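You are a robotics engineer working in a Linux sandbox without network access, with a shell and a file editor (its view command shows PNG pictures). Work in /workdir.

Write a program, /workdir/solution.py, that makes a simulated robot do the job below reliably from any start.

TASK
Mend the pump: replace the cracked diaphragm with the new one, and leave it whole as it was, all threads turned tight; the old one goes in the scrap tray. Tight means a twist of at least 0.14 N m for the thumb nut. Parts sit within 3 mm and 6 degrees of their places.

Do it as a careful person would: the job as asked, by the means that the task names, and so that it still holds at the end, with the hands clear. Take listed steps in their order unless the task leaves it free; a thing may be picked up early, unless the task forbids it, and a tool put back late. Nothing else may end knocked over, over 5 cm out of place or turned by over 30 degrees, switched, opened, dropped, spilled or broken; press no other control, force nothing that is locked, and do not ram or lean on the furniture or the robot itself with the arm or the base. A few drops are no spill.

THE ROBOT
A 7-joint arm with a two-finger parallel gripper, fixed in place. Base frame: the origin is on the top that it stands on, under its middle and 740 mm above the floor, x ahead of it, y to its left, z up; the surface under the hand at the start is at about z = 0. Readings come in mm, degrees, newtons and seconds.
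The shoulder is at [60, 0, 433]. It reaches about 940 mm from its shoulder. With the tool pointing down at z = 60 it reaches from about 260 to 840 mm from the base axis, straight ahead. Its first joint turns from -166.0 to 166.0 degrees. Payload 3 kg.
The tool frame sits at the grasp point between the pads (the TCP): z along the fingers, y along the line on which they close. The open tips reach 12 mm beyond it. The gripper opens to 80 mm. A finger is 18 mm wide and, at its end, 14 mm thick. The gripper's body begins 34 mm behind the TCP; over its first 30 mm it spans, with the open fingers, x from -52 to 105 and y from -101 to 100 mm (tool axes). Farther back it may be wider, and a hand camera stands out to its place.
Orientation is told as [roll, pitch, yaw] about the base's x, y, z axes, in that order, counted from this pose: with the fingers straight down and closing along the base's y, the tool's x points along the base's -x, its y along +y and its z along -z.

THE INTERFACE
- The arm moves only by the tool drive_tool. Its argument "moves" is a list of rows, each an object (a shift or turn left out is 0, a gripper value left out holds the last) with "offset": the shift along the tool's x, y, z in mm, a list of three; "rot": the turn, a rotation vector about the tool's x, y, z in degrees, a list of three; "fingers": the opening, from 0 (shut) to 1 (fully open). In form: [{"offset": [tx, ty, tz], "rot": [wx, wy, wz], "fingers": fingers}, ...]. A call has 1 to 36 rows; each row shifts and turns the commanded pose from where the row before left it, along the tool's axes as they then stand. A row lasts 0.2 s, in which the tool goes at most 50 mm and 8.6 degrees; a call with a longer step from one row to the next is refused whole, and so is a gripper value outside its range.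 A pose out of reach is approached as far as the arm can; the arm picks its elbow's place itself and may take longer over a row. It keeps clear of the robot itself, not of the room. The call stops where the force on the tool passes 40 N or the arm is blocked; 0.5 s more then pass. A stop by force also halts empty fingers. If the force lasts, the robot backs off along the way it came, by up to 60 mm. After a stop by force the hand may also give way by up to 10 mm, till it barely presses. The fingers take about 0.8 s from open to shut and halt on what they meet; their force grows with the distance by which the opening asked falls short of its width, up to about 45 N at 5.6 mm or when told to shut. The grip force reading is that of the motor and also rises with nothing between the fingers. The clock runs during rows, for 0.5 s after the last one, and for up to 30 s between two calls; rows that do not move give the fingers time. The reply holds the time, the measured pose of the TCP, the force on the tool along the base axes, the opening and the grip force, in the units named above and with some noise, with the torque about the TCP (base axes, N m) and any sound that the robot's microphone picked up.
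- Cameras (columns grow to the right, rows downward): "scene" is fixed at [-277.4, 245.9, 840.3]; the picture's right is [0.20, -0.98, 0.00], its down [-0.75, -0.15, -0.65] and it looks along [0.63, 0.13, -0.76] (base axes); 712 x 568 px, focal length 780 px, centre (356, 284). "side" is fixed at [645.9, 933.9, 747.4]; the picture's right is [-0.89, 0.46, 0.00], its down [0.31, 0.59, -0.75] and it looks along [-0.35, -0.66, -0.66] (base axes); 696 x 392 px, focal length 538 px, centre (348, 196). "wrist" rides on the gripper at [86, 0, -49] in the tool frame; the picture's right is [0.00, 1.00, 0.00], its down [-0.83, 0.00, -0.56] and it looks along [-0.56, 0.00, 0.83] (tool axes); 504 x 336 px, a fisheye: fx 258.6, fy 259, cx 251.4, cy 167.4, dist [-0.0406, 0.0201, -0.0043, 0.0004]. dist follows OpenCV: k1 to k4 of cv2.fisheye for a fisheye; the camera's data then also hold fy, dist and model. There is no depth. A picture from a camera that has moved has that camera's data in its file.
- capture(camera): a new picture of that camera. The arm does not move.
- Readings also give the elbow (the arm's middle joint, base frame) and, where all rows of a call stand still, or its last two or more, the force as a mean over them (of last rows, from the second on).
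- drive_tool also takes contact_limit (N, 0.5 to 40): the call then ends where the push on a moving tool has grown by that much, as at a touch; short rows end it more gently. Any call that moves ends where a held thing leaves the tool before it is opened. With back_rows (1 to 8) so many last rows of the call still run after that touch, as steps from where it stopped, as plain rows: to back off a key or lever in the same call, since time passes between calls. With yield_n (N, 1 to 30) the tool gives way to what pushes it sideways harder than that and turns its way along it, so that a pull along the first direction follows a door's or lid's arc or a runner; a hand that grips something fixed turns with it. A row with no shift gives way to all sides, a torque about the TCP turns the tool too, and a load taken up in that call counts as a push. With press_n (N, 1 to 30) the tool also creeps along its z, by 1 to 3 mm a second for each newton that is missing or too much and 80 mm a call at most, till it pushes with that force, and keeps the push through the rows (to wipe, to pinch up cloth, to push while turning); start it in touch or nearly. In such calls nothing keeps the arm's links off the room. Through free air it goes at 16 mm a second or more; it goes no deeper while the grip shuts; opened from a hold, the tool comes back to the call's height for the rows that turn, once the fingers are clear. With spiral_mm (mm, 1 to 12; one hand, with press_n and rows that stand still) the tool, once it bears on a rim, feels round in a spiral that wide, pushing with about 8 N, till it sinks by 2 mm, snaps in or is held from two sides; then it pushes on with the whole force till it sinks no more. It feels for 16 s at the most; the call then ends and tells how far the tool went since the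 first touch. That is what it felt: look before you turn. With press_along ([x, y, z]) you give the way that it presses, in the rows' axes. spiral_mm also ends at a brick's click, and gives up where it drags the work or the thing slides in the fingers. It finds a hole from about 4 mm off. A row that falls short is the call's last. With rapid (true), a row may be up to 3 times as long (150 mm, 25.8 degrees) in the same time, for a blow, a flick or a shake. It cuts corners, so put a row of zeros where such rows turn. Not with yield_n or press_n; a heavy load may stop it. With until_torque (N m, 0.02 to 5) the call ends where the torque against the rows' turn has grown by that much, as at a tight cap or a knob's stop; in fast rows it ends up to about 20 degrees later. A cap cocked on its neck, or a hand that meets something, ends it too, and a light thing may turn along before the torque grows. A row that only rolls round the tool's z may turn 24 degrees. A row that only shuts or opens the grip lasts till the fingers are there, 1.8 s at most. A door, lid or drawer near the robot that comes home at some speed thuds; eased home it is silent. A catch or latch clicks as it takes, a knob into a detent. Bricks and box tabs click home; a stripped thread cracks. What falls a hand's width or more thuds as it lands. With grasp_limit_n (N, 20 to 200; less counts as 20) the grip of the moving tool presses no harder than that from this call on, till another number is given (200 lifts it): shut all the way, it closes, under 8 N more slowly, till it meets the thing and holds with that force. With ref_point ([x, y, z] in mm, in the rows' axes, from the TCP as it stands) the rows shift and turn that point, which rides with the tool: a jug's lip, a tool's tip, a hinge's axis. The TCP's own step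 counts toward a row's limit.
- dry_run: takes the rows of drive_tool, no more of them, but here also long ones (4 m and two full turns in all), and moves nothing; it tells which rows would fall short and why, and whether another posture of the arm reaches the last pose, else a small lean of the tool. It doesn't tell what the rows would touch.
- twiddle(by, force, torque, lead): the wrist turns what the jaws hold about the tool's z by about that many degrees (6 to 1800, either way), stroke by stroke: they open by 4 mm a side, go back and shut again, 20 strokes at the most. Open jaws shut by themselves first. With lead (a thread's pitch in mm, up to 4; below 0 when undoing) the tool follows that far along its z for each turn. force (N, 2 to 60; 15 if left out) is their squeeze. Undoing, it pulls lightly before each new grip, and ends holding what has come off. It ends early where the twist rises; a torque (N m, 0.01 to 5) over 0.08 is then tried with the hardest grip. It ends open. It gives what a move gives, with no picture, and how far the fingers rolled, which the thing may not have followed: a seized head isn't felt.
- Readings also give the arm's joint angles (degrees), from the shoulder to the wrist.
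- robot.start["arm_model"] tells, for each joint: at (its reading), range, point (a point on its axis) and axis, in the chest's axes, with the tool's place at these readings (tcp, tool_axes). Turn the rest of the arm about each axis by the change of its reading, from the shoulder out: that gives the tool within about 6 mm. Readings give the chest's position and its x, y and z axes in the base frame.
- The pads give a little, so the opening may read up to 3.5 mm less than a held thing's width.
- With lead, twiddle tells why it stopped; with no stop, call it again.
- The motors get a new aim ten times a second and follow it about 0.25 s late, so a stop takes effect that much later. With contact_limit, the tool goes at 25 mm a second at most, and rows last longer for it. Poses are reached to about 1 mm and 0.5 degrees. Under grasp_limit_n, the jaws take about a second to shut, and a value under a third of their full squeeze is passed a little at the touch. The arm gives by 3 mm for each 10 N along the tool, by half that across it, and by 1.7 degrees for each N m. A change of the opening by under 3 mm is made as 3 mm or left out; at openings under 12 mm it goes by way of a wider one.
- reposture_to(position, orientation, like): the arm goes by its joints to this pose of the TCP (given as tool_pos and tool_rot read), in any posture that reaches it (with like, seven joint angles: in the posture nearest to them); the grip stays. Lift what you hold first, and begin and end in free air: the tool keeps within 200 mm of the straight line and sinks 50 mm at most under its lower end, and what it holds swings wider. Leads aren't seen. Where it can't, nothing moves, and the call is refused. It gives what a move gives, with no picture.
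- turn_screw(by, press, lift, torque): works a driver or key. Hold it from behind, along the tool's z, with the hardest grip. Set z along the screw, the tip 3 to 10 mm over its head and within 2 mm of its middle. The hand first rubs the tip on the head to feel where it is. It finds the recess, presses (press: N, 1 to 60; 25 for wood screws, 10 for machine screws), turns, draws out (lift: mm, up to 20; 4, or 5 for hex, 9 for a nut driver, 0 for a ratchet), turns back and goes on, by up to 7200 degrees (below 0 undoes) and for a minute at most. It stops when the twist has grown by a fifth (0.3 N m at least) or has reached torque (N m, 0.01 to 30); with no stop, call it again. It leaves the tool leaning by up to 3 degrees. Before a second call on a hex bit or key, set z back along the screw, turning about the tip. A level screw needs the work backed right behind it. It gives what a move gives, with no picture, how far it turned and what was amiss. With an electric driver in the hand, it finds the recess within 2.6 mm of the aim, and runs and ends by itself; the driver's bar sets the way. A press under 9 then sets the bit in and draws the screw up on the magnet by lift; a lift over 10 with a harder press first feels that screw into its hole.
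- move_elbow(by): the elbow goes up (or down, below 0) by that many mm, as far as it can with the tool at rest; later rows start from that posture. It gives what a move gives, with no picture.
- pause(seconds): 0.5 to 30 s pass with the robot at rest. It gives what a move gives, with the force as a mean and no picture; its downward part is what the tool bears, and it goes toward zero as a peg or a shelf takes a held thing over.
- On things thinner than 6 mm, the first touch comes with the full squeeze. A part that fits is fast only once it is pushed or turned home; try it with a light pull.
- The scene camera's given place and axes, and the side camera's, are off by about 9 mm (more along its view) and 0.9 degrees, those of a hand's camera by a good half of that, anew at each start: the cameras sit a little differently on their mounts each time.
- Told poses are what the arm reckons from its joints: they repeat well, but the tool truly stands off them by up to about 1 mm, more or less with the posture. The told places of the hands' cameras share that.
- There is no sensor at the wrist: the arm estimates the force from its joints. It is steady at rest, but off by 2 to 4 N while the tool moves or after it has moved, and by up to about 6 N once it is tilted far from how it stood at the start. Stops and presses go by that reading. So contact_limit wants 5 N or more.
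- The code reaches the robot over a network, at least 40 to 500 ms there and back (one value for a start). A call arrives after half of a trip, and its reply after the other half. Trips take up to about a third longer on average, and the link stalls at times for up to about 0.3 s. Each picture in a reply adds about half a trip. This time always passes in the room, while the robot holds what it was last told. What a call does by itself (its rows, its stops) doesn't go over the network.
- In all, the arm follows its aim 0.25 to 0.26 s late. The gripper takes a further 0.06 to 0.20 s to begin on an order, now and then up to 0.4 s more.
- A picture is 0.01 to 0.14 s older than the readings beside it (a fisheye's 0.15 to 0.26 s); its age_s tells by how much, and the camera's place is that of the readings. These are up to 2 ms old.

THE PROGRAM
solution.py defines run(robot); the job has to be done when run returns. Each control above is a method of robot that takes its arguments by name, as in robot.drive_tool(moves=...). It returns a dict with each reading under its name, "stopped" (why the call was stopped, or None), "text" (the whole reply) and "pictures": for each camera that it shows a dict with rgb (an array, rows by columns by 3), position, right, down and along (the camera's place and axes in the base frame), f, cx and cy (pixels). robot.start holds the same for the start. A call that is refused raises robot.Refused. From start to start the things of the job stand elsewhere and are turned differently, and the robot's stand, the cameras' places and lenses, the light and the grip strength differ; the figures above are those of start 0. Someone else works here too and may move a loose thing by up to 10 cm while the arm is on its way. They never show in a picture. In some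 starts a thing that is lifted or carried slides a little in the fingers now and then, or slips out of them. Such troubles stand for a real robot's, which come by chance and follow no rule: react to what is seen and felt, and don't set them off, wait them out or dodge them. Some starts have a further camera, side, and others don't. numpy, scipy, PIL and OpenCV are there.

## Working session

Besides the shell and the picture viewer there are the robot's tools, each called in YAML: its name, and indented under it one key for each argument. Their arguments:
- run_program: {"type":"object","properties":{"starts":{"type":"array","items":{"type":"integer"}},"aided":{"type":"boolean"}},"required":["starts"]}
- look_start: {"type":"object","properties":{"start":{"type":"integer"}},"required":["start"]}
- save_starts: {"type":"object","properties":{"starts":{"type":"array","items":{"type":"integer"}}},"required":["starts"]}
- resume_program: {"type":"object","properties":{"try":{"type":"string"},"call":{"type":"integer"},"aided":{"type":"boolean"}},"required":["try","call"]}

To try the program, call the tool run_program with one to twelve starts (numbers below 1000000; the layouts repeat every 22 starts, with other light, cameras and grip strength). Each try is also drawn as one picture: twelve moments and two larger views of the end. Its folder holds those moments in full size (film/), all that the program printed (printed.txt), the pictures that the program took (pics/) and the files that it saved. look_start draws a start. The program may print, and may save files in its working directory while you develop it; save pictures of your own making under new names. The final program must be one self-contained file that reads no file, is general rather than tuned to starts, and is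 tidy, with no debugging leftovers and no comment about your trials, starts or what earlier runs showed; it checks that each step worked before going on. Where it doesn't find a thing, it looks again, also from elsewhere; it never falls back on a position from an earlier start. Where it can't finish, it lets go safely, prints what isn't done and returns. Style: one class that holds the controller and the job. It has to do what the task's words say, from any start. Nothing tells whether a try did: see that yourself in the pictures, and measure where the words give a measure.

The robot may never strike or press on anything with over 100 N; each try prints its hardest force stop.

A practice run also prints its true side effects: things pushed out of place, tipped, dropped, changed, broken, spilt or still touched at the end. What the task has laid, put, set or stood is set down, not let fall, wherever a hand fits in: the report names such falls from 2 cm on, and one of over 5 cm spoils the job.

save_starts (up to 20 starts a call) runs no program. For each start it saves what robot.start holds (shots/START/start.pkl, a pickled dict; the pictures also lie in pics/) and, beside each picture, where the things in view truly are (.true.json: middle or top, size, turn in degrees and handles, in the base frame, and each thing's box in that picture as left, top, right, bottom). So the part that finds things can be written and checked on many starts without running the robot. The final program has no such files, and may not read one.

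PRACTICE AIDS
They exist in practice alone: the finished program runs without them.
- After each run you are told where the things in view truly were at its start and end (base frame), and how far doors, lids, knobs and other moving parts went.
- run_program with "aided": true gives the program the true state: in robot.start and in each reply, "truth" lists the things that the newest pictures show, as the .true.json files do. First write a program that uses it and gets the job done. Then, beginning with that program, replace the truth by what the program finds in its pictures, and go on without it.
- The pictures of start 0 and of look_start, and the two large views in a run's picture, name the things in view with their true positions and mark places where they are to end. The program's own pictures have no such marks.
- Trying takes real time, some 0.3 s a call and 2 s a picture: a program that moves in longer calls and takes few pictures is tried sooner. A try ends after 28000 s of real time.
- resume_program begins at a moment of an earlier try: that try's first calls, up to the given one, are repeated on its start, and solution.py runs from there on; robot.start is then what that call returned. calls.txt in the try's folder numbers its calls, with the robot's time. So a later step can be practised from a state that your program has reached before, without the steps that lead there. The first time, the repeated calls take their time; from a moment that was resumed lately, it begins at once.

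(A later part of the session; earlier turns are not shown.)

View /workdir/v/scenes0.png

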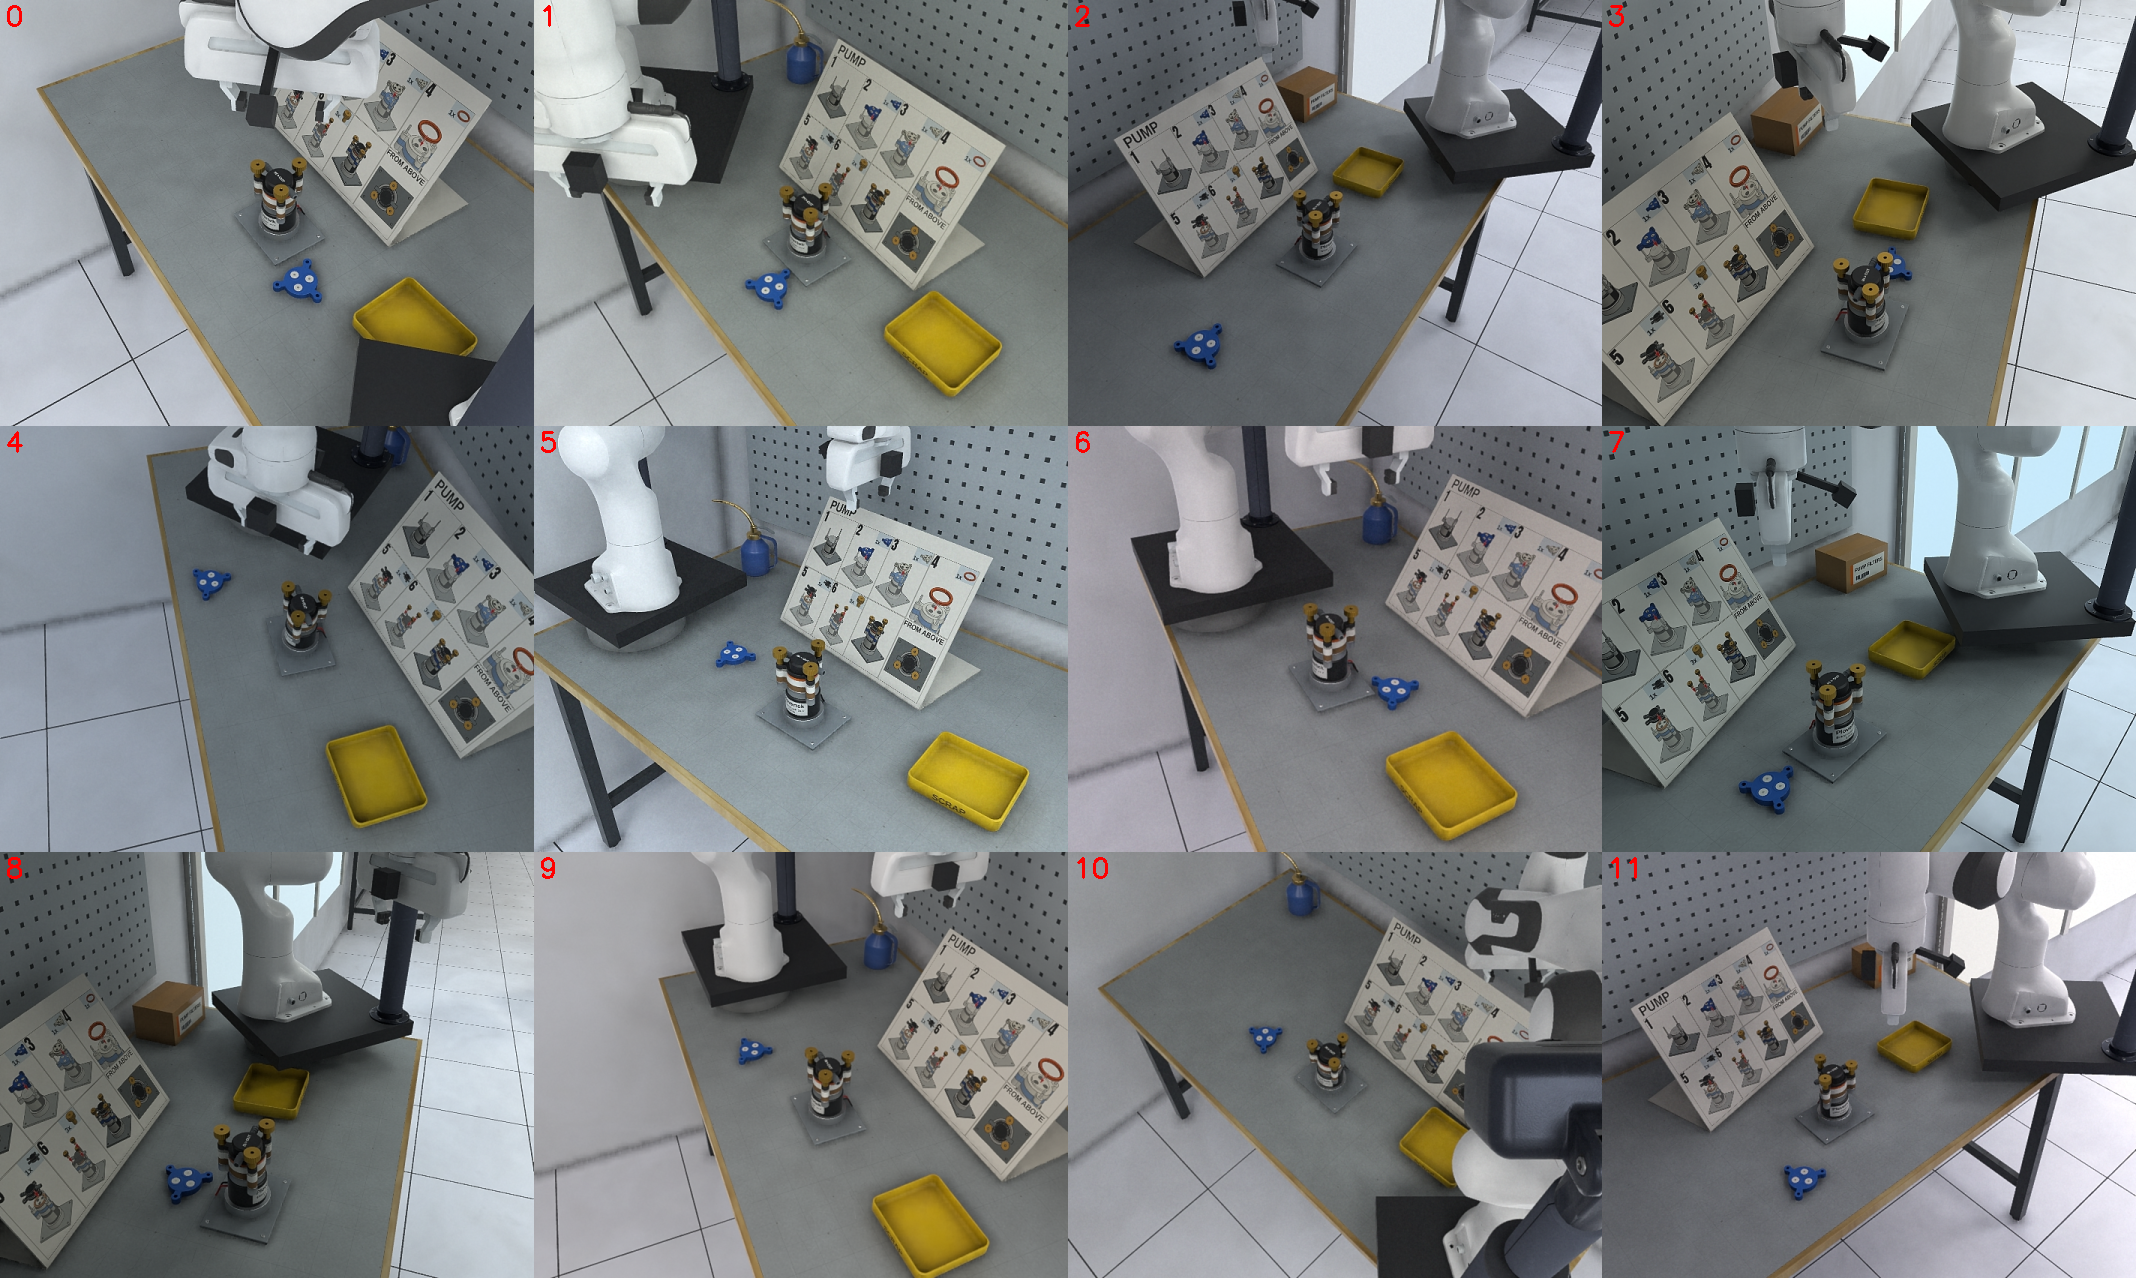

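View /workdir/v/scenes1.png

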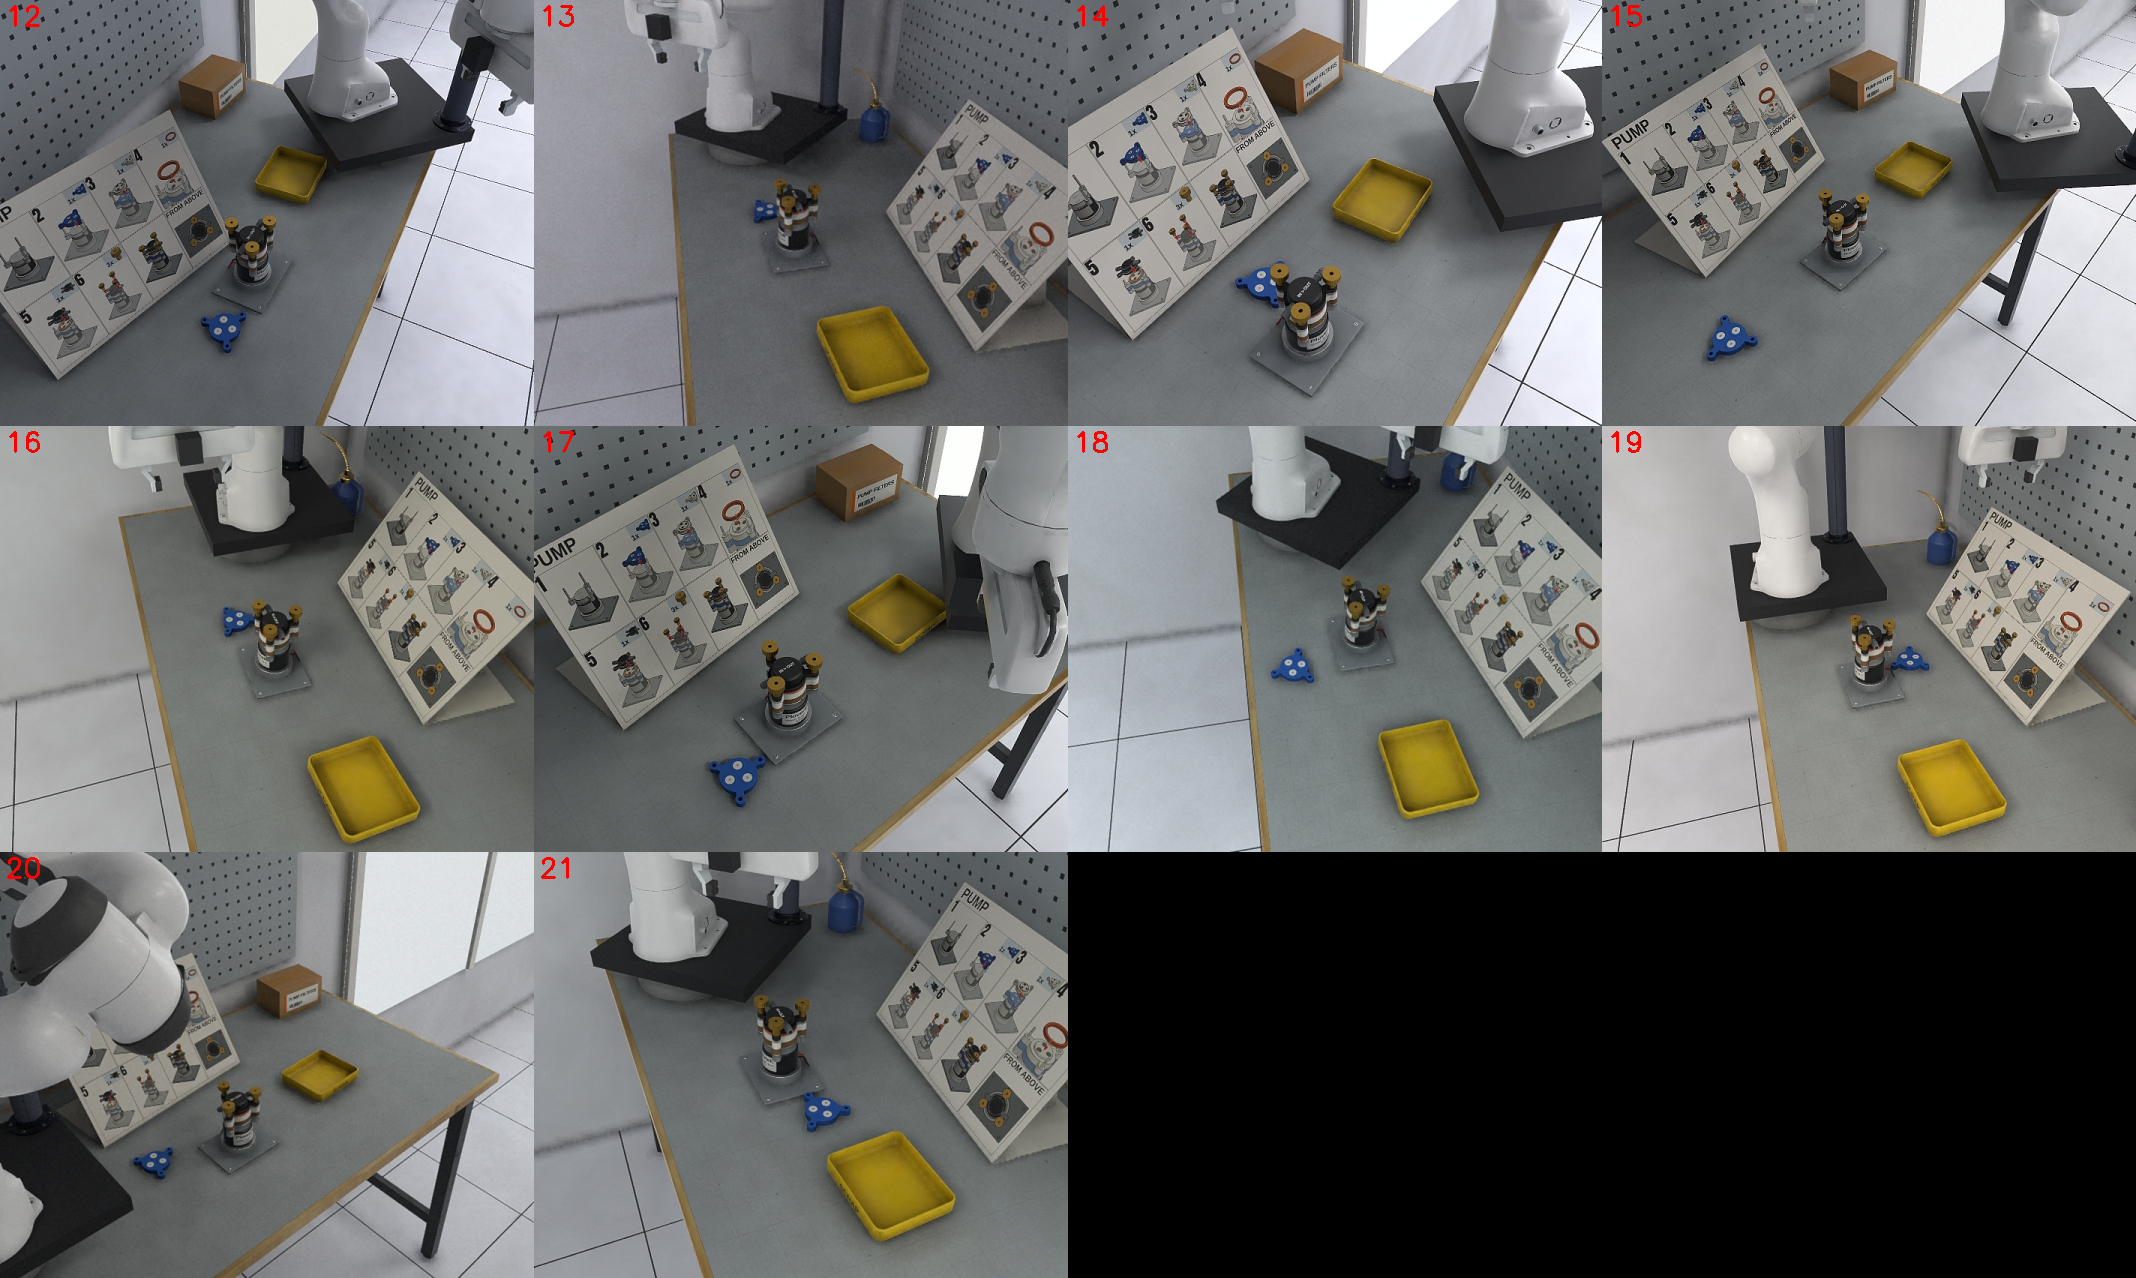

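```bash
cd /workdir; mkdir -p dev; cat > dev/base.py <<'EOF'
import numpy as np, cv2, math, pickle
from scipy.spatial.transform import Rotation as Rot
R0 = np.diag([-1.0, 1.0, -1.0])
def rmat(rpy): return Rot.from_euler('xyz', rpy, degrees=True).as_matrix() @ R0
def down(yaw): return rmat([0, 0, yaw])
def rz(a): return Rot.from_euler('z', a, degrees=True).as_matrix()
class Arm:
    def __init__(s, robot):
        s.r = robot; s.last = robot.start; s.shots=[]
        s.p = np.array(s.last['tool_pos'], float); s.R = rmat(s.last['tool_rot'])
    def pose(s): return np.array(s.last['tool_pos'], float), rmat(s.last['tool_rot'])
    def show(s, tag=''):
        l=s.last
        print(tag, 't',l['time'], l['tool_pos'], l['tool_rot'], 'F',l['ft_force'], 'T',l['wrist_torque'], 'w',l['gripper_width'], 'g',l['grip_force'], 'q7',l['joint angles'][6], l['stopped'])
    def rows(s, p, R, step=40., turn=8., n=None):
        p0, R0_ = s.pose()
        rv = Rot.from_matrix(R0_.T @ R).as_rotvec()
        n = n or max(1, int(math.ceil(max(np.linalg.norm(p-p0)/step, np.degrees(np.linalg.norm(rv))/turn))))
        out=[]
        for i in range(n):
            Ri = R0_ @ Rot.from_rotvec(rv*i/n).as_matrix()
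            out.append({'offset': [float(v) for v in Ri.T@(p-p0)/n], 'rot': [float(v) for v in np.degrees(rv)/n]})
        return out
    def go(s, p, R=None, step=40., turn=8., w=None, **kw):
        if R is None: R = s.pose()[1]
        rows = s.rows(np.array(p,float), R, step, turn)
        if w is not None:
            for r in rows: r['fingers']=w/80.
        for i in range(0,len(rows),36):
            s.last = s.r.drive_tool(moves=rows[i:i+36], **kw)
            if s.last['stopped']: break
        return s.last
    def grip(s,w,**kw):
        s.last = s.r.drive_tool(moves=[{'fingers':w/80.}], **kw); return s.last
    def cap(s, cam='wrist', tag=''):
        s.last = s.r.capture(camera=cam)
        s.shots.append(dict(tag=tag,cam=cam,pic=s.last['pictures'][cam],pos=s.last['tool_pos'],rot=s.last['tool_rot'],w=s.last['gripper_width'],truth=s.last.get('truth')))
        return s.last['pictures'][cam]
    def save(s): pickle.dump(s.shots, open('shots.pkl','wb'))
    def lookat(s, target, az, el, dist):
        """camera at dist from target, at azimuth az and elevation el"""
        a,e=np.radians([az,el]); d=np.array([np.cos(a)*np.cos(e),np.sin(a)*np.cos(e),np.sin(e)])
        along=-d; right=np.array([np.sin(a),-np.cos(a),0.]); dn=np.cross(along,right)
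        C=np.array([[0,1,0],[-0.8269,0,-0.5623],[-0.5623,0,0.8269]])
        R=np.array([right,dn,along]).T@C
        return np.array(target)+dist*d-R@np.array([86,0,-49.]), R
EOF
cat dev/base.py > solution.py; cat >> solution.py <<'EOF'
def run(robot):
    a=Arm(robot)
    c=np.array([500,15,0.])
    a.go([480,15,350],down(0)); a.show(); print(a.last['text']); print(a.last.keys(), list(a.last['pictures']))
    a.cap()
    for z in (250,200,170):
        a.go([500,15,z],down(0)); a.show(); a.cap()
    a.go([500,15,250],down(0))
    p,R=a.lookat([500,15,110],180,40,170); print(p)
    a.go(p+[0,0,60],R); a.go(p,R); a.show(); a.cap()
    a.go(p+[0,0,100],R)
    a.go([500,15,280],down(0))
    a.go([500,15,280],down(90)); a.show()
    p,R=a.lookat([500,15,110],270,40,170); print(p)
    a.go(p+[0,0,60],R); a.go(p,R); a.show(); a.cap()
    a.go(p+[0,0,100],R)
    a.go([500,15,280],down(90))
    for x in (360,470,570):
        for z in (250,170):
            p,R=a.lookat([x,260,z-50],261,42,220)
            a.go(p,R); a.show(); a.cap()
    a.go([500,15,300],down(90))
    a.go([500,15,300],down(0))
    a.go([300,51,200],down(0)); a.go([280,51,70],down(0)); a.show(); a.cap()
    a.go([300,51,200],down(0))
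    a.save()
EOF
```

```text
(no output)
```

run_program:
  starts: [5]
  aided: true

```text
start 5: the program crashed; ended at 2 s after 2 calls; force stops 0; side effects: none; picture: runs/003_start5/film.png
truly, at the start (base frame, mm): new diaphragm middle [264.0, 51.0, 6.0], turned 179.0 degrees; valve plate middle [500.0, 25.0, 100.0], turned 0.0 degrees; seal ring middle [500.0, 15.0, 107.0], turned 0.0 degrees; pump head middle [500.0, 25.0, 121.0], turned 0.0 degrees; thumb nut middle [500.0, 55.0, 131.0], turned 0.0 degrees; thumb nut middle [465.0, -5.0, 131.0], turned 0.0 degrees; thumb nut middle [535.0, -5.0, 131.0], turned 0.0 degrees; cracked diaphragm middle [500.0, 25.0, 86.0], turned 0.0 degrees; scrap top [800.0, 65.0, 4.0], turned 3.0 degrees; leaflet middle [458.0, 295.0, 133.0], turned -9.0 degrees
truly, at the end (base frame, mm): new diaphragm middle [264.0, 51.0, 6.0], turned 179.0 degrees; valve plate middle [500.0, 25.0, 100.0], turned 0.0 degrees; seal ring middle [500.0, 15.0, 107.0], turned 0.0 degrees; pump head middle [500.0, 25.0, 121.0], turned 0.0 degrees; thumb nut middle [500.0, 55.0, 131.0], turned 0.0 degrees; thumb nut middle [465.0, -5.0, 131.0], turned 0.0 degrees; thumb nut middle [535.0, -5.0, 131.0], turned 0.0 degrees; cracked diaphragm middle [500.0, 25.0, 86.0], turned 0.0 degrees; scrap top [800.0, 65.0, 4.0], turned 3.0 degrees; leaflet middle [458.0, 295.0, 133.0], turned -9.0 degrees
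 t 1.8 [479.3, 14.6, 349.6] [0.2, 0.0, 0.0] F [-0.2, -0.2, -0.3] T [0.07, 0.17, -0.03] w 79.9 g 0.0 q7 5.2 None
time: 1.8
tool_pos: [479.3, 14.6, 349.6]
tool_rot: [0.2, 0.0, 0.0]
ft_force: [-0.2, -0.2, -0.3]
wrist_torque: [0.07, 0.17, -0.03]
gripper_width: 79.9
grip_force: 0.0
joint angles: [14.4, -15.8, -12.5, 148.6, -4.3, 46.9, 5.2]
elbow: [56.1, -18.9, 759.0]
joints allow a turn about the tool's z of: [120.0, -250.0]
chest position: [0.2, -0.1, 433.0]
chest axes: [[1.0, -0.0001, 0.0], [0.0001, 1.0, 0.0], [0.0, 0.0, 1.0]]
dict_keys(['stopped', 'text', 'time', 'tool_pos', 'tool_rot', 'ft_force', 'wrist_torque', 'gripper_width', 'grip_force', 'joint angles', 'elbow', "joints allow a turn about the tool's z of", 'chest position', 'chest axes', 'truth', 'pictures']) []
Traceback (most recent call last):
  File "solution.py", line 51, in run
    a.cap()
    ~~~~~^^
  File "solution.py", line 37, in cap
    s.shots.append(dict(tag=tag,cam=cam,pic=s.last['pictures'][cam],pos=s.last['tool_pos'],rot=s.last['tool_rot'],w=s.last['gripper_width'],truth=s.last.get('truth')))
                                                                        ~~~~~~^^^^^^^^^^^^
KeyError: 'tool_pos'
```

```bash
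cd /workdir; python3 - <<'EOF'
for f in ('dev/base.py','solution.py'):
    t=open(f).read()
    t=t.replace("s.last = s.r.capture(camera=cam)","c = s.r.capture(camera=cam)").replace("pic=s.last['pictures'][cam]","pic=c['pictures'][cam]").replace("return s.last['pictures'][cam]","s.c=c; return c['pictures'][cam]").replace("truth=s.last.get('truth')","truth=c.get('truth')")
    if f=='solution.py': t=t.replace("    a.cap()\n    for z","    a.cap(); print(a.c['text'],a.c.keys())\n    for z").replace("print(a.last['text']); print(a.last.keys(), list(a.last['pictures']))","pass")
    open(f,'w').write(t)
EOF
```

```text
(no output)
```

run_program:
  starts: [5]
  aided: true

```text
start 5: the program ran to its end; ended at 42 s after 38 calls; force stops 0; side effects: none; picture: runs/004_start5/film.png
truly, at the start (base frame, mm): new diaphragm middle [264.0, 51.0, 6.0], turned 179.0 degrees; valve plate middle [500.0, 25.0, 100.0], turned 0.0 degrees; seal ring middle [500.0, 15.0, 107.0], turned 0.0 degrees; pump head middle [500.0, 25.0, 121.0], turned 0.0 degrees; thumb nut middle [500.0, 55.0, 131.0], turned 0.0 degrees; thumb nut middle [465.0, -5.0, 131.0], turned 0.0 degrees; thumb nut middle [535.0, -5.0, 131.0], turned 0.0 degrees; cracked diaphragm middle [500.0, 25.0, 86.0], turned 0.0 degrees; scrap top [800.0, 65.0, 4.0], turned 3.0 degrees; leaflet middle [458.0, 295.0, 133.0], turned -9.0 degrees
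truly, at the end (base frame, mm): new diaphragm middle [264.0, 51.0, 6.0], turned 179.0 degrees; valve plate middle [500.0, 25.0, 100.0], turned 0.0 degrees; seal ring middle [500.0, 15.0, 107.0], turned 0.0 degrees; pump head middle [500.0, 25.0, 121.0], turned 0.0 degrees; thumb nut middle [500.0, 55.0, 131.0], turned 0.0 degrees; thumb nut middle [465.0, -5.0, 131.0], turned 0.0 degrees; thumb nut middle [535.0, -5.0, 131.0], turned 0.0 degrees; cracked diaphragm middle [500.0, 25.0, 86.0], turned 0.0 degrees; scrap top [800.0, 65.0, 4.0], turned 3.0 degrees; leaflet middle [458.0, 295.0, 133.0], turned -9.0 degrees
 t 1.8 [479.9, 15.1, 349.9] [0.2, 0.0, 0.0] F [-0.2, 0.0, -0.3] T [0.05, 0.16, -0.1] w 79.9 g 0.0 q7 5.2 None
taken dict_keys(['stopped', 'text', 'taken', 'truth', 'pictures'])
 t 3.3 [499.9, 14.7, 250.3] [0.0, 0.1, 0.0] F [0.6, -0.1, -1.1] T [-0.04, 0.17, 0.21] w 79.9 g 0.1 q7 1.5 None
 t 4.5 [500.4, 14.6, 199.2] [0.0, 0.0, -0.1] F [-0.9, 0.2, 0.2] T [0.0, 0.06, 0.06] w 79.9 g 0.0 q7 -1.8 None
 t 5.6 [500.5, 15.2, 170.2] [0.0, 0.0, -0.1] F [-0.7, 0.1, -0.6] T [0.05, -0.03, 0.11] w 79.9 g 0.0 q7 -4.0 None
[465.85561222  15.         195.5149985 ]
 t 9.2 [465.5, 14.9, 195.4] [0.2, -15.7, -0.2] F [-1.3, 0.5, -0.1] T [-0.04, -0.13, -0.03] w 79.9 g 0.2 q7 7.7 None
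 t 14.9 [500.0, 15.1, 279.6] [-0.1, 0.0, 89.9] F [1.5, -0.3, -1.1] T [-0.01, 0.2, 0.03] w 79.9 g 0.0 q7 -86.1 None
[500.         -19.14438778 195.5149985 ]
 t 17.0 [499.6, -19.4, 195.5] [0.1, -15.4, 89.8] F [-0.8, -0.3, 0.7] T [-0.1, -0.02, 0.13] w 79.9 g 0.1 q7 -130.8 None
 t 21.4 [348.0, 191.7, 321.1] [-0.3, -13.8, 81.0] F [1.7, -0.2, -0.9] T [-0.01, 0.21, 0.01] w 79.9 g 0.1 q7 -59.2 None
 t 22.8 [350.3, 193.1, 240.5] [0.4, -14.2, 81.0] F [-0.2, -0.3, 0.4] T [-0.05, 0.14, 0.03] w 79.9 g 0.1 q7 -73.2 None
 t 24.5 [458.4, 192.2, 319.7] [0.2, -13.8, 81.1] F [-0.1, -0.9, -0.5] T [0.18, 0.16, 0.1] w 79.9 g 0.0 q7 -69.9 None
 t 25.8 [459.8, 192.4, 240.6] [-0.4, -13.6, 80.9] F [0.7, -1.1, -0.5] T [0.1, 0.23, -0.02] w 79.9 g 0.1 q7 -84.7 None
 t 27.4 [560.0, 192.5, 320.0] [0.2, -13.7, 80.8] F [-0.6, -0.5, 0.2] T [-0.02, 0.09, 0.11] w 79.9 g 0.1 q7 -79.0 None
 t 28.7 [559.3, 193.1, 239.7] [0.1, -13.9, 81.3] F [-0.6, 0.0, -0.1] T [0.01, 0.03, 0.0] w 79.9 g 0.1 q7 -91.1 None
 t 39.8 [279.4, 50.9, 69.8] [0.0, 0.2, 0.0] F [-1.8, -0.3, -1.7] T [0.17, -0.06, 0.09] w 79.9 g 0.2 q7 -53.9 None
```

```bash
cd /workdir; ls runs/004_start5 runs/004_start5/pics | head -50; cat > dev/mont.py <<'EOF'
import sys,pickle,cv2,numpy as np
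def mont(ims,cols,out):
    h=max(i.shape[0] for i in ims); w=max(i.shape[1] for i in ims)
    ims=[np.pad(i,((0,h-i.shape[0]),(0,w-i.shape[1]),(0,0))) for i in ims]
    while len(ims)%cols: ims.append(np.zeros_like(ims[0]))
    cv2.imwrite(out,np.vstack([np.hstack(ims[r:r+cols]) for r in range(0,len(ims),cols)])[:,:,::-1])
if __name__=='__main__':
    S=pickle.load(open(sys.argv[1]+'/shots.pkl','rb'))
    idx=eval(sys.argv[2]); sc=float(sys.argv[3]); cols=int(sys.argv[4])
    crop=eval(sys.argv[5]) if len(sys.argv)>5 else None
    ims=[]
    for i in idx:
        im=S[i]['pic']['rgb']
        if crop: im=im[crop[1]:crop[3],crop[0]:crop[2]]
        im=cv2.resize(im,None,fx=sc,fy=sc,interpolation=cv2.INTER_CUBIC)
        cv2.putText(im,f"{i} {S[i].get('tag','')}",(5,20),0,0.6,(255,255,0),2); ims.append(im)
    mont(ims,cols,'v/m.png')
EOF
python3 dev/mont.py runs/004_start5 "[2,3,4,5]" 3 2 "(110,40,400,300)"; cp v/m.png v/m1.png;  python3 dev/mont.py runs/004_start5 "[6,8,10,7,9,11]" 2.2 3 "(110,0,400,300)"
```

```text
runs/004_start5:
calls.txt
film
film.png
pics
printed.txt
shots.pkl
solution.py

runs/004_start5/pics:
000_scene.json
000_scene.png
000_side.json
000_side.png
000_wrist.json
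000_wrist.png
002_wrist.json
002_wrist.png
004_wrist.json
004_wrist.png
006_wrist.json
006_wrist.png
009_wrist.json
009_wrist.png
013_wrist.json
013_wrist.png
021_wrist.json
021_wrist.png
026_wrist.json
026_wrist.png
028_wrist.json
028_wrist.png
030_wrist.json
030_wrist.png
032_wrist.json
032_wrist.png
035_wrist.json
035_wrist.png
037_wrist.json
037_wrist.png
044_wrist.json
044_wrist.png
```

View /workdir/v/m1.png

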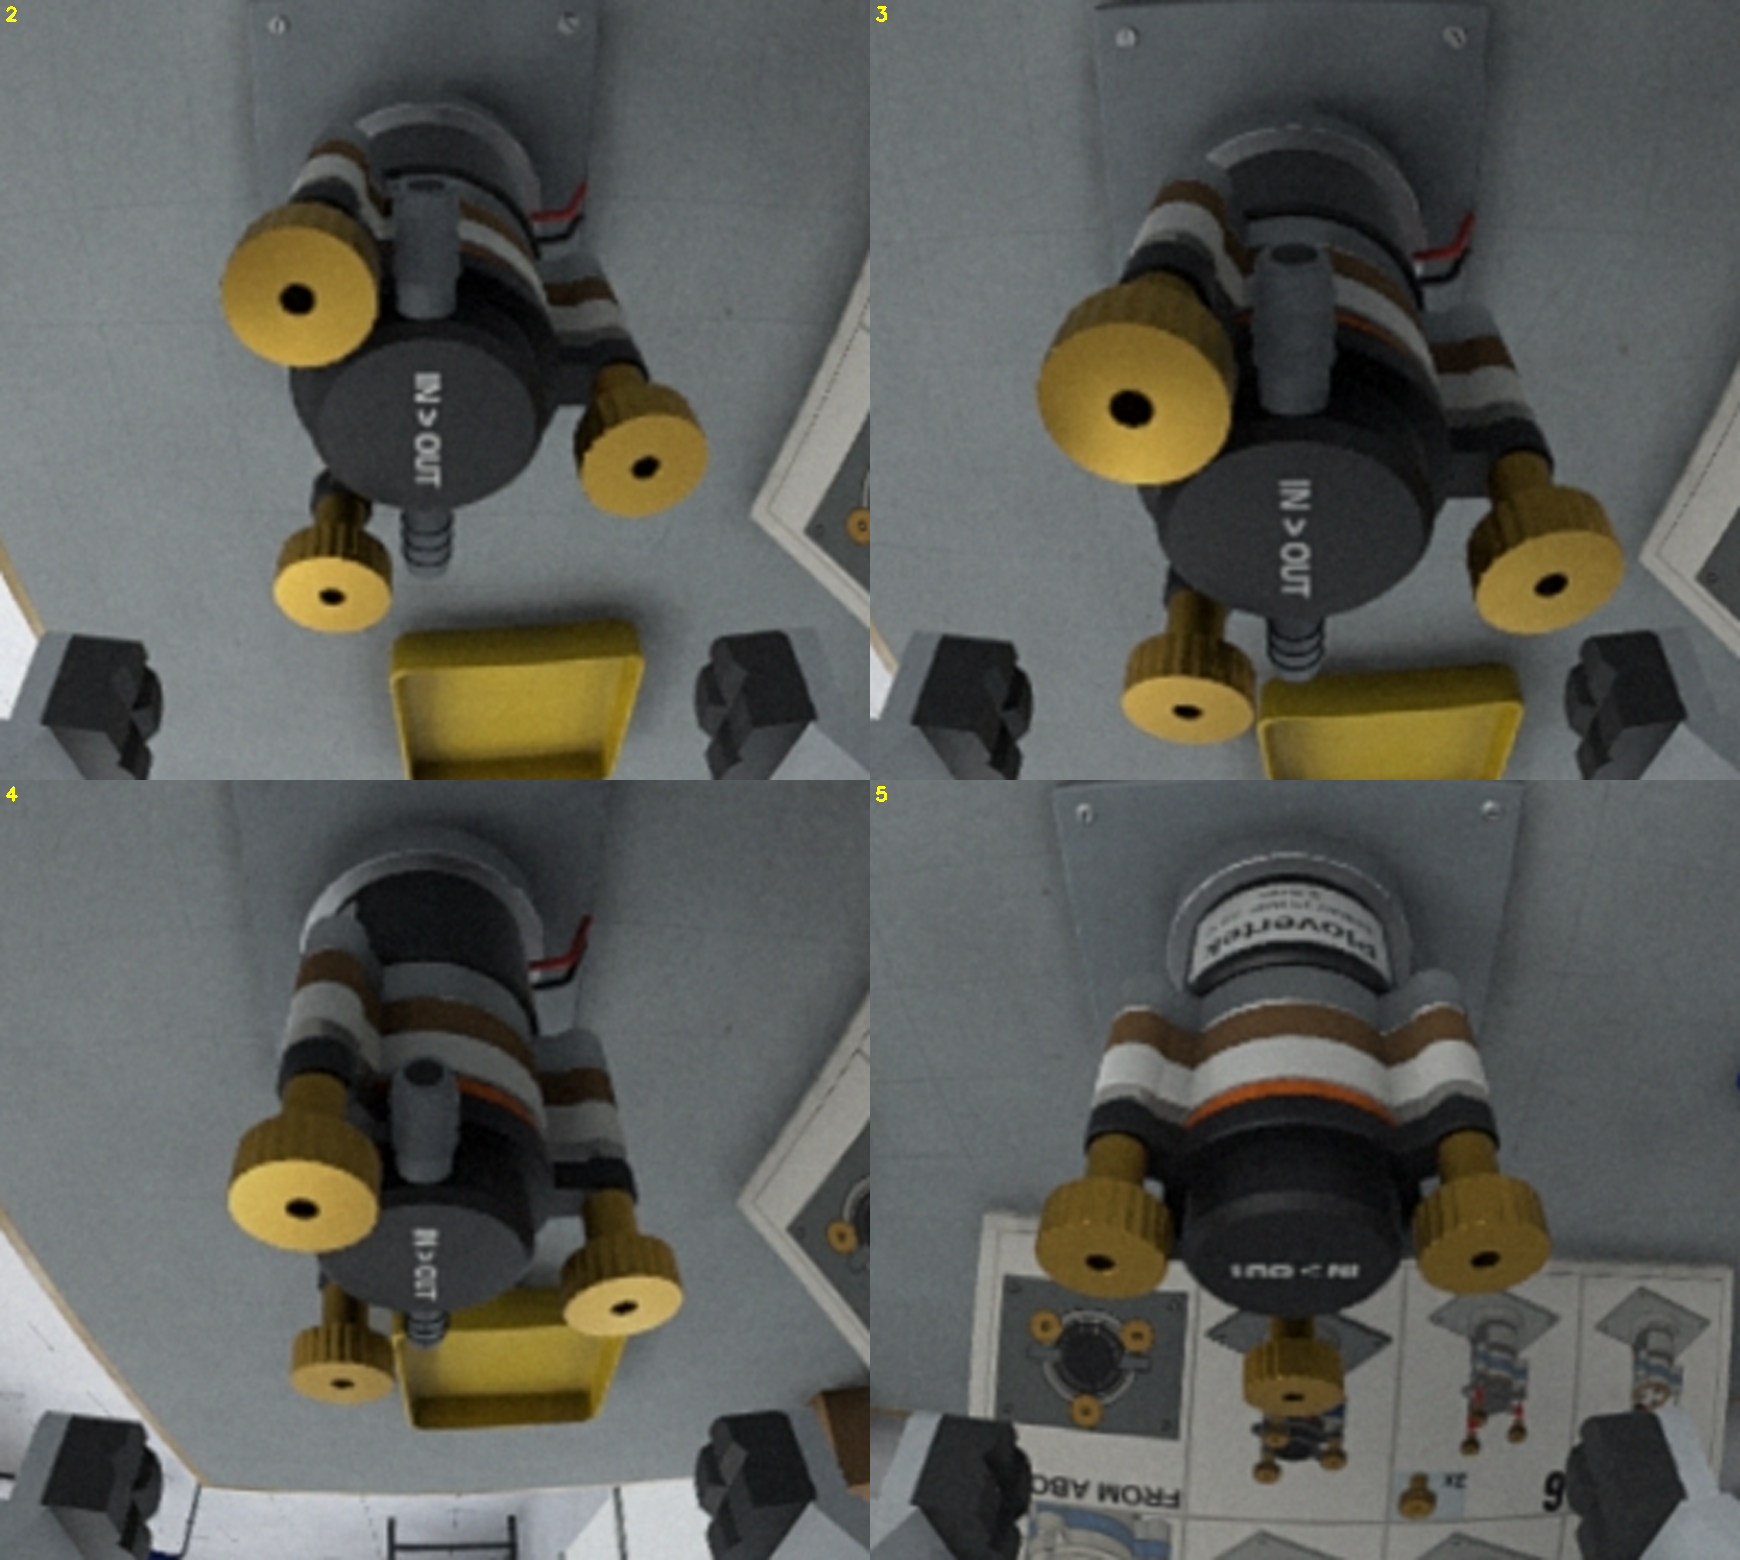

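View /workdir/v/m.png

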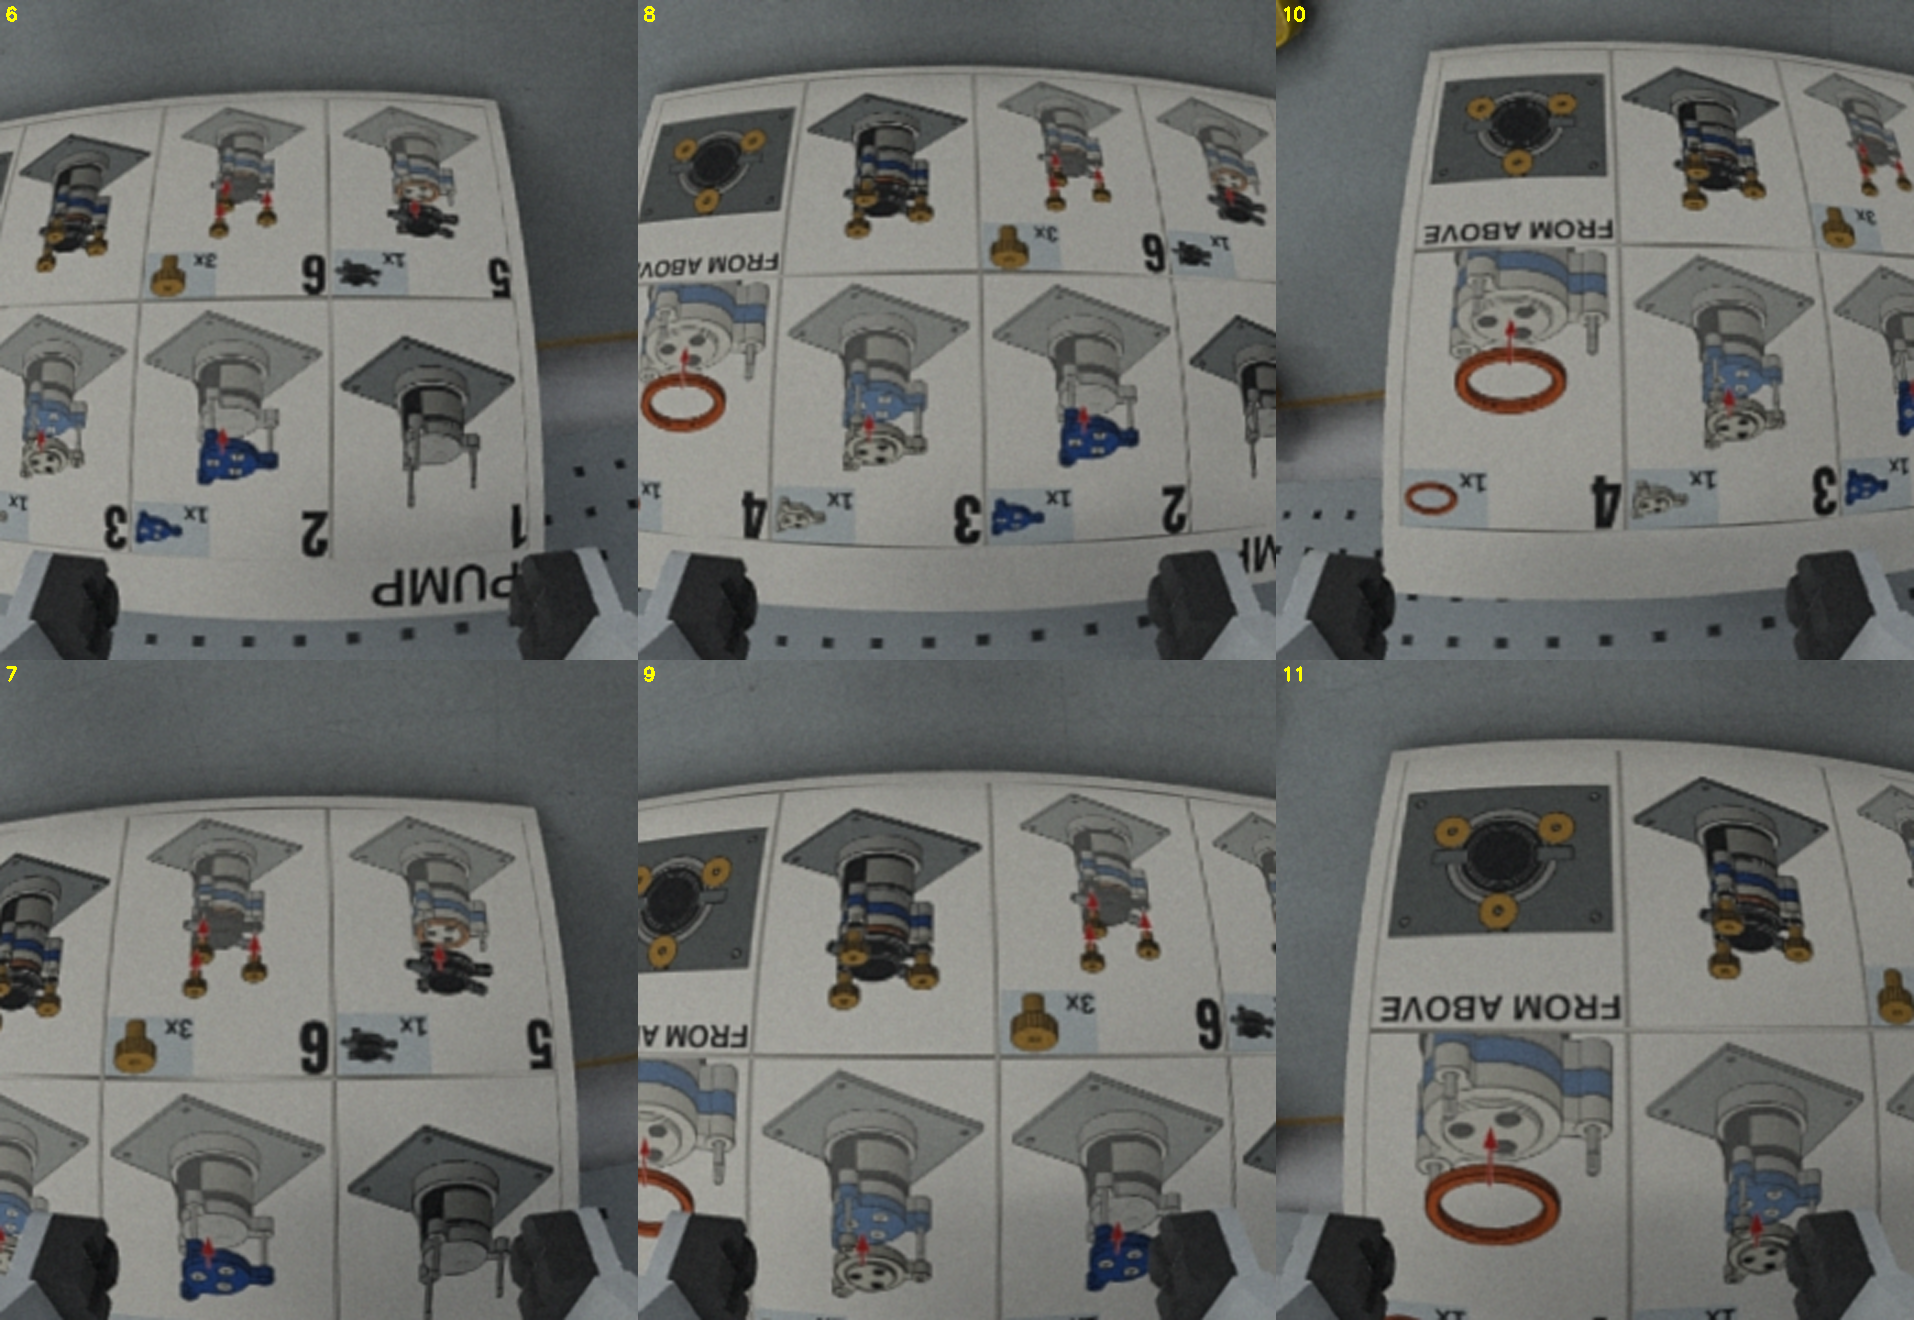

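```bash
cd /workdir; cat dev/base.py > solution.py; cat >> solution.py <<'EOF'
def run(robot):
    a=Arm(robot)
    a.go([465,-5,250],down(0)); a.go([465,-5,170],down(0),w=45); a.cap()
    a.go([465,-5,146],down(0),step=10); a.show(); a.cap()
    a.grip(0); a.show(); a.cap()
    for i in range(4):
        a.last=robot.twiddle(by=-720,lead=-1.0,force=40); a.show('tw'); print(a.last['text'].split('chest axes')[-1], [k for k in a.last][15:]); a.cap()
        print([t for t in a.c['truth']['things'] if t['name']=='thumb nut'] if isinstance(a.c['truth'],dict) else [(t['centre'],t['yaw']) for t in a.c['truth'] if t['name']=='thumb nut'])
        if a.last['grip_force']>5: break
    print(a.last['text'])
    a.save()
EOF
python3 dev/mont.py runs/004_start5 "[12]" 3 1 "(80,20,430,336)"
```

```text
(no output)
```

run_program:
  starts: [5]
  aided: true

```text
start 5: the program ran to its end; ended at 187 s after 13 calls; force stops 0; side effects: dp nut1 is still touched; picture: runs/005_start5/film.png
truly, at the start (base frame, mm): new diaphragm middle [264.0, 51.0, 6.0], turned 179.0 degrees; valve plate middle [500.0, 25.0, 100.0], turned 0.0 degrees; seal ring middle [500.0, 15.0, 107.0], turned 0.0 degrees; pump head middle [500.0, 25.0, 121.0], turned 0.0 degrees; thumb nut middle [500.0, 55.0, 131.0], turned 0.0 degrees; thumb nut middle [465.0, -5.0, 131.0], turned 0.0 degrees; thumb nut middle [535.0, -5.0, 131.0], turned 0.0 degrees; cracked diaphragm middle [500.0, 25.0, 86.0], turned 0.0 degrees; scrap top [800.0, 65.0, 4.0], turned 3.0 degrees; leaflet middle [458.0, 295.0, 133.0], turned -9.0 degrees
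truly, at the end (base frame, mm): new diaphragm middle [264.0, 51.0, 6.0], turned 179.0 degrees; valve plate middle [500.0, 25.0, 100.0], turned 0.0 degrees; seal ring middle [500.0, 15.0, 107.0], turned 0.0 degrees; pump head middle [500.0, 25.0, 121.0], turned 0.0 degrees; thumb nut middle [500.0, 55.0, 131.0], turned 0.0 degrees; thumb nut middle [465.0, -5.0, 140.0], turned 5.0 degrees; thumb nut middle [535.0, -5.0, 131.0], turned 0.0 degrees; cracked diaphragm middle [500.0, 25.0, 86.0], turned 0.0 degrees; scrap top [800.0, 65.0, 4.0], turned 3.0 degrees; leaflet middle [458.0, 295.0, 133.0], turned -9.0 degrees; scrap tray middle [800.0, 65.0, 14.0], turned 3.0 degrees
 t 4.7 [465.2, -5.2, 145.9] [0.2, 0.3, 0.0] F [-1.0, 1.0, -0.5] T [-0.22, 0.07, 0.06] w 44.9 g 0.0 q7 -9.4 None
 t 6.2 [465.2, -5.2, 146.1] [0.2, 0.2, 0.0] F [-0.9, 1.2, -0.5] T [-0.21, 0.08, 0.07] w 24.1 g 39.1 q7 -9.4 None
tw t 66.1 [464.9, -5.2, 147.9] [0.6, -0.4, 179.6] F [-0.4, 0.5, -1.7] T [0.07, 0.04, 0.0] w 38.1 g 0.0 q7 -151.0 None
: [[1.0, 0.0, 0.0], [0.0, 1.0, 0.0], [0.0, 0.0, 1.0]]
fingers rolled: -720.0
strokes: 6 ['strokes', 'truth', 'pictures']
[([500.0, 55.0, 131.0], 0.0), ([465.0, -5.0, 132.0], 1.0), ([535.0, -5.0, 131.0], 0.0)]
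tw t 127.0 [465.1, -5.0, 149.5] [1.0, -0.2, -179.9] F [-0.3, -1.1, -0.9] T [0.11, -0.21, 0.03] w 38.1 g 0.2 q7 -149.5 None
: [[1.0, 0.0, 0.0], [0.0, 1.0, 0.0], [0.0, 0.0, 1.0]]
fingers rolled: -720.0
strokes: 5 ['strokes', 'truth', 'pictures']
[([500.0, 55.0, 131.0], 0.0), ([465.0, -5.0, 134.0], 3.0), ([535.0, -5.0, 131.0], 0.0)]
tw t 187.1 [465.1, -5.1, 156.3] [1.9, 0.1, -179.6] F [-0.6, 0.3, -2.0] T [-0.09, -0.07, 0.11] w 24.1 g 38.9 q7 -149.8 it has come off its thread and is still held
: [[1.0, 0.0, 0.0], [0.0, 1.0, 0.0], [0.0, 0.0, 1.0]]
fingers rolled: -720.0
strokes: 5
stopped: it has come off its thread and is still held ['truth', 'pictures']
[([500.0, 55.0, 131.0], 0.0), ([465.0, -5.0, 140.0], 5.0), ([535.0, -5.0, 131.0], 0.0)]
time: 187.1
tool_pos: [465.1, -5.1, 156.3]
tool_rot: [1.9, 0.1, -179.6]
ft_force: [-0.6, 0.3, -2.0]
wrist_torque: [-0.09, -0.07, 0.11]
gripper_width: 24.1
grip_force: 38.9
joint angles: [-41.4, 17.6, 33.2, 151.5, -41.4, 17.3, -149.8]
elbow: [210.9, -73.0, 712.9]
chest position: [0.2, -0.1, 433.0]
chest axes: [[1.0, 0.0, 0.0], [0.0, 1.0, 0.0], [0.0, 0.0, 1.0]]
fingers rolled: -720.0
strokes: 5
stopped: it has come off its thread and is still held
```

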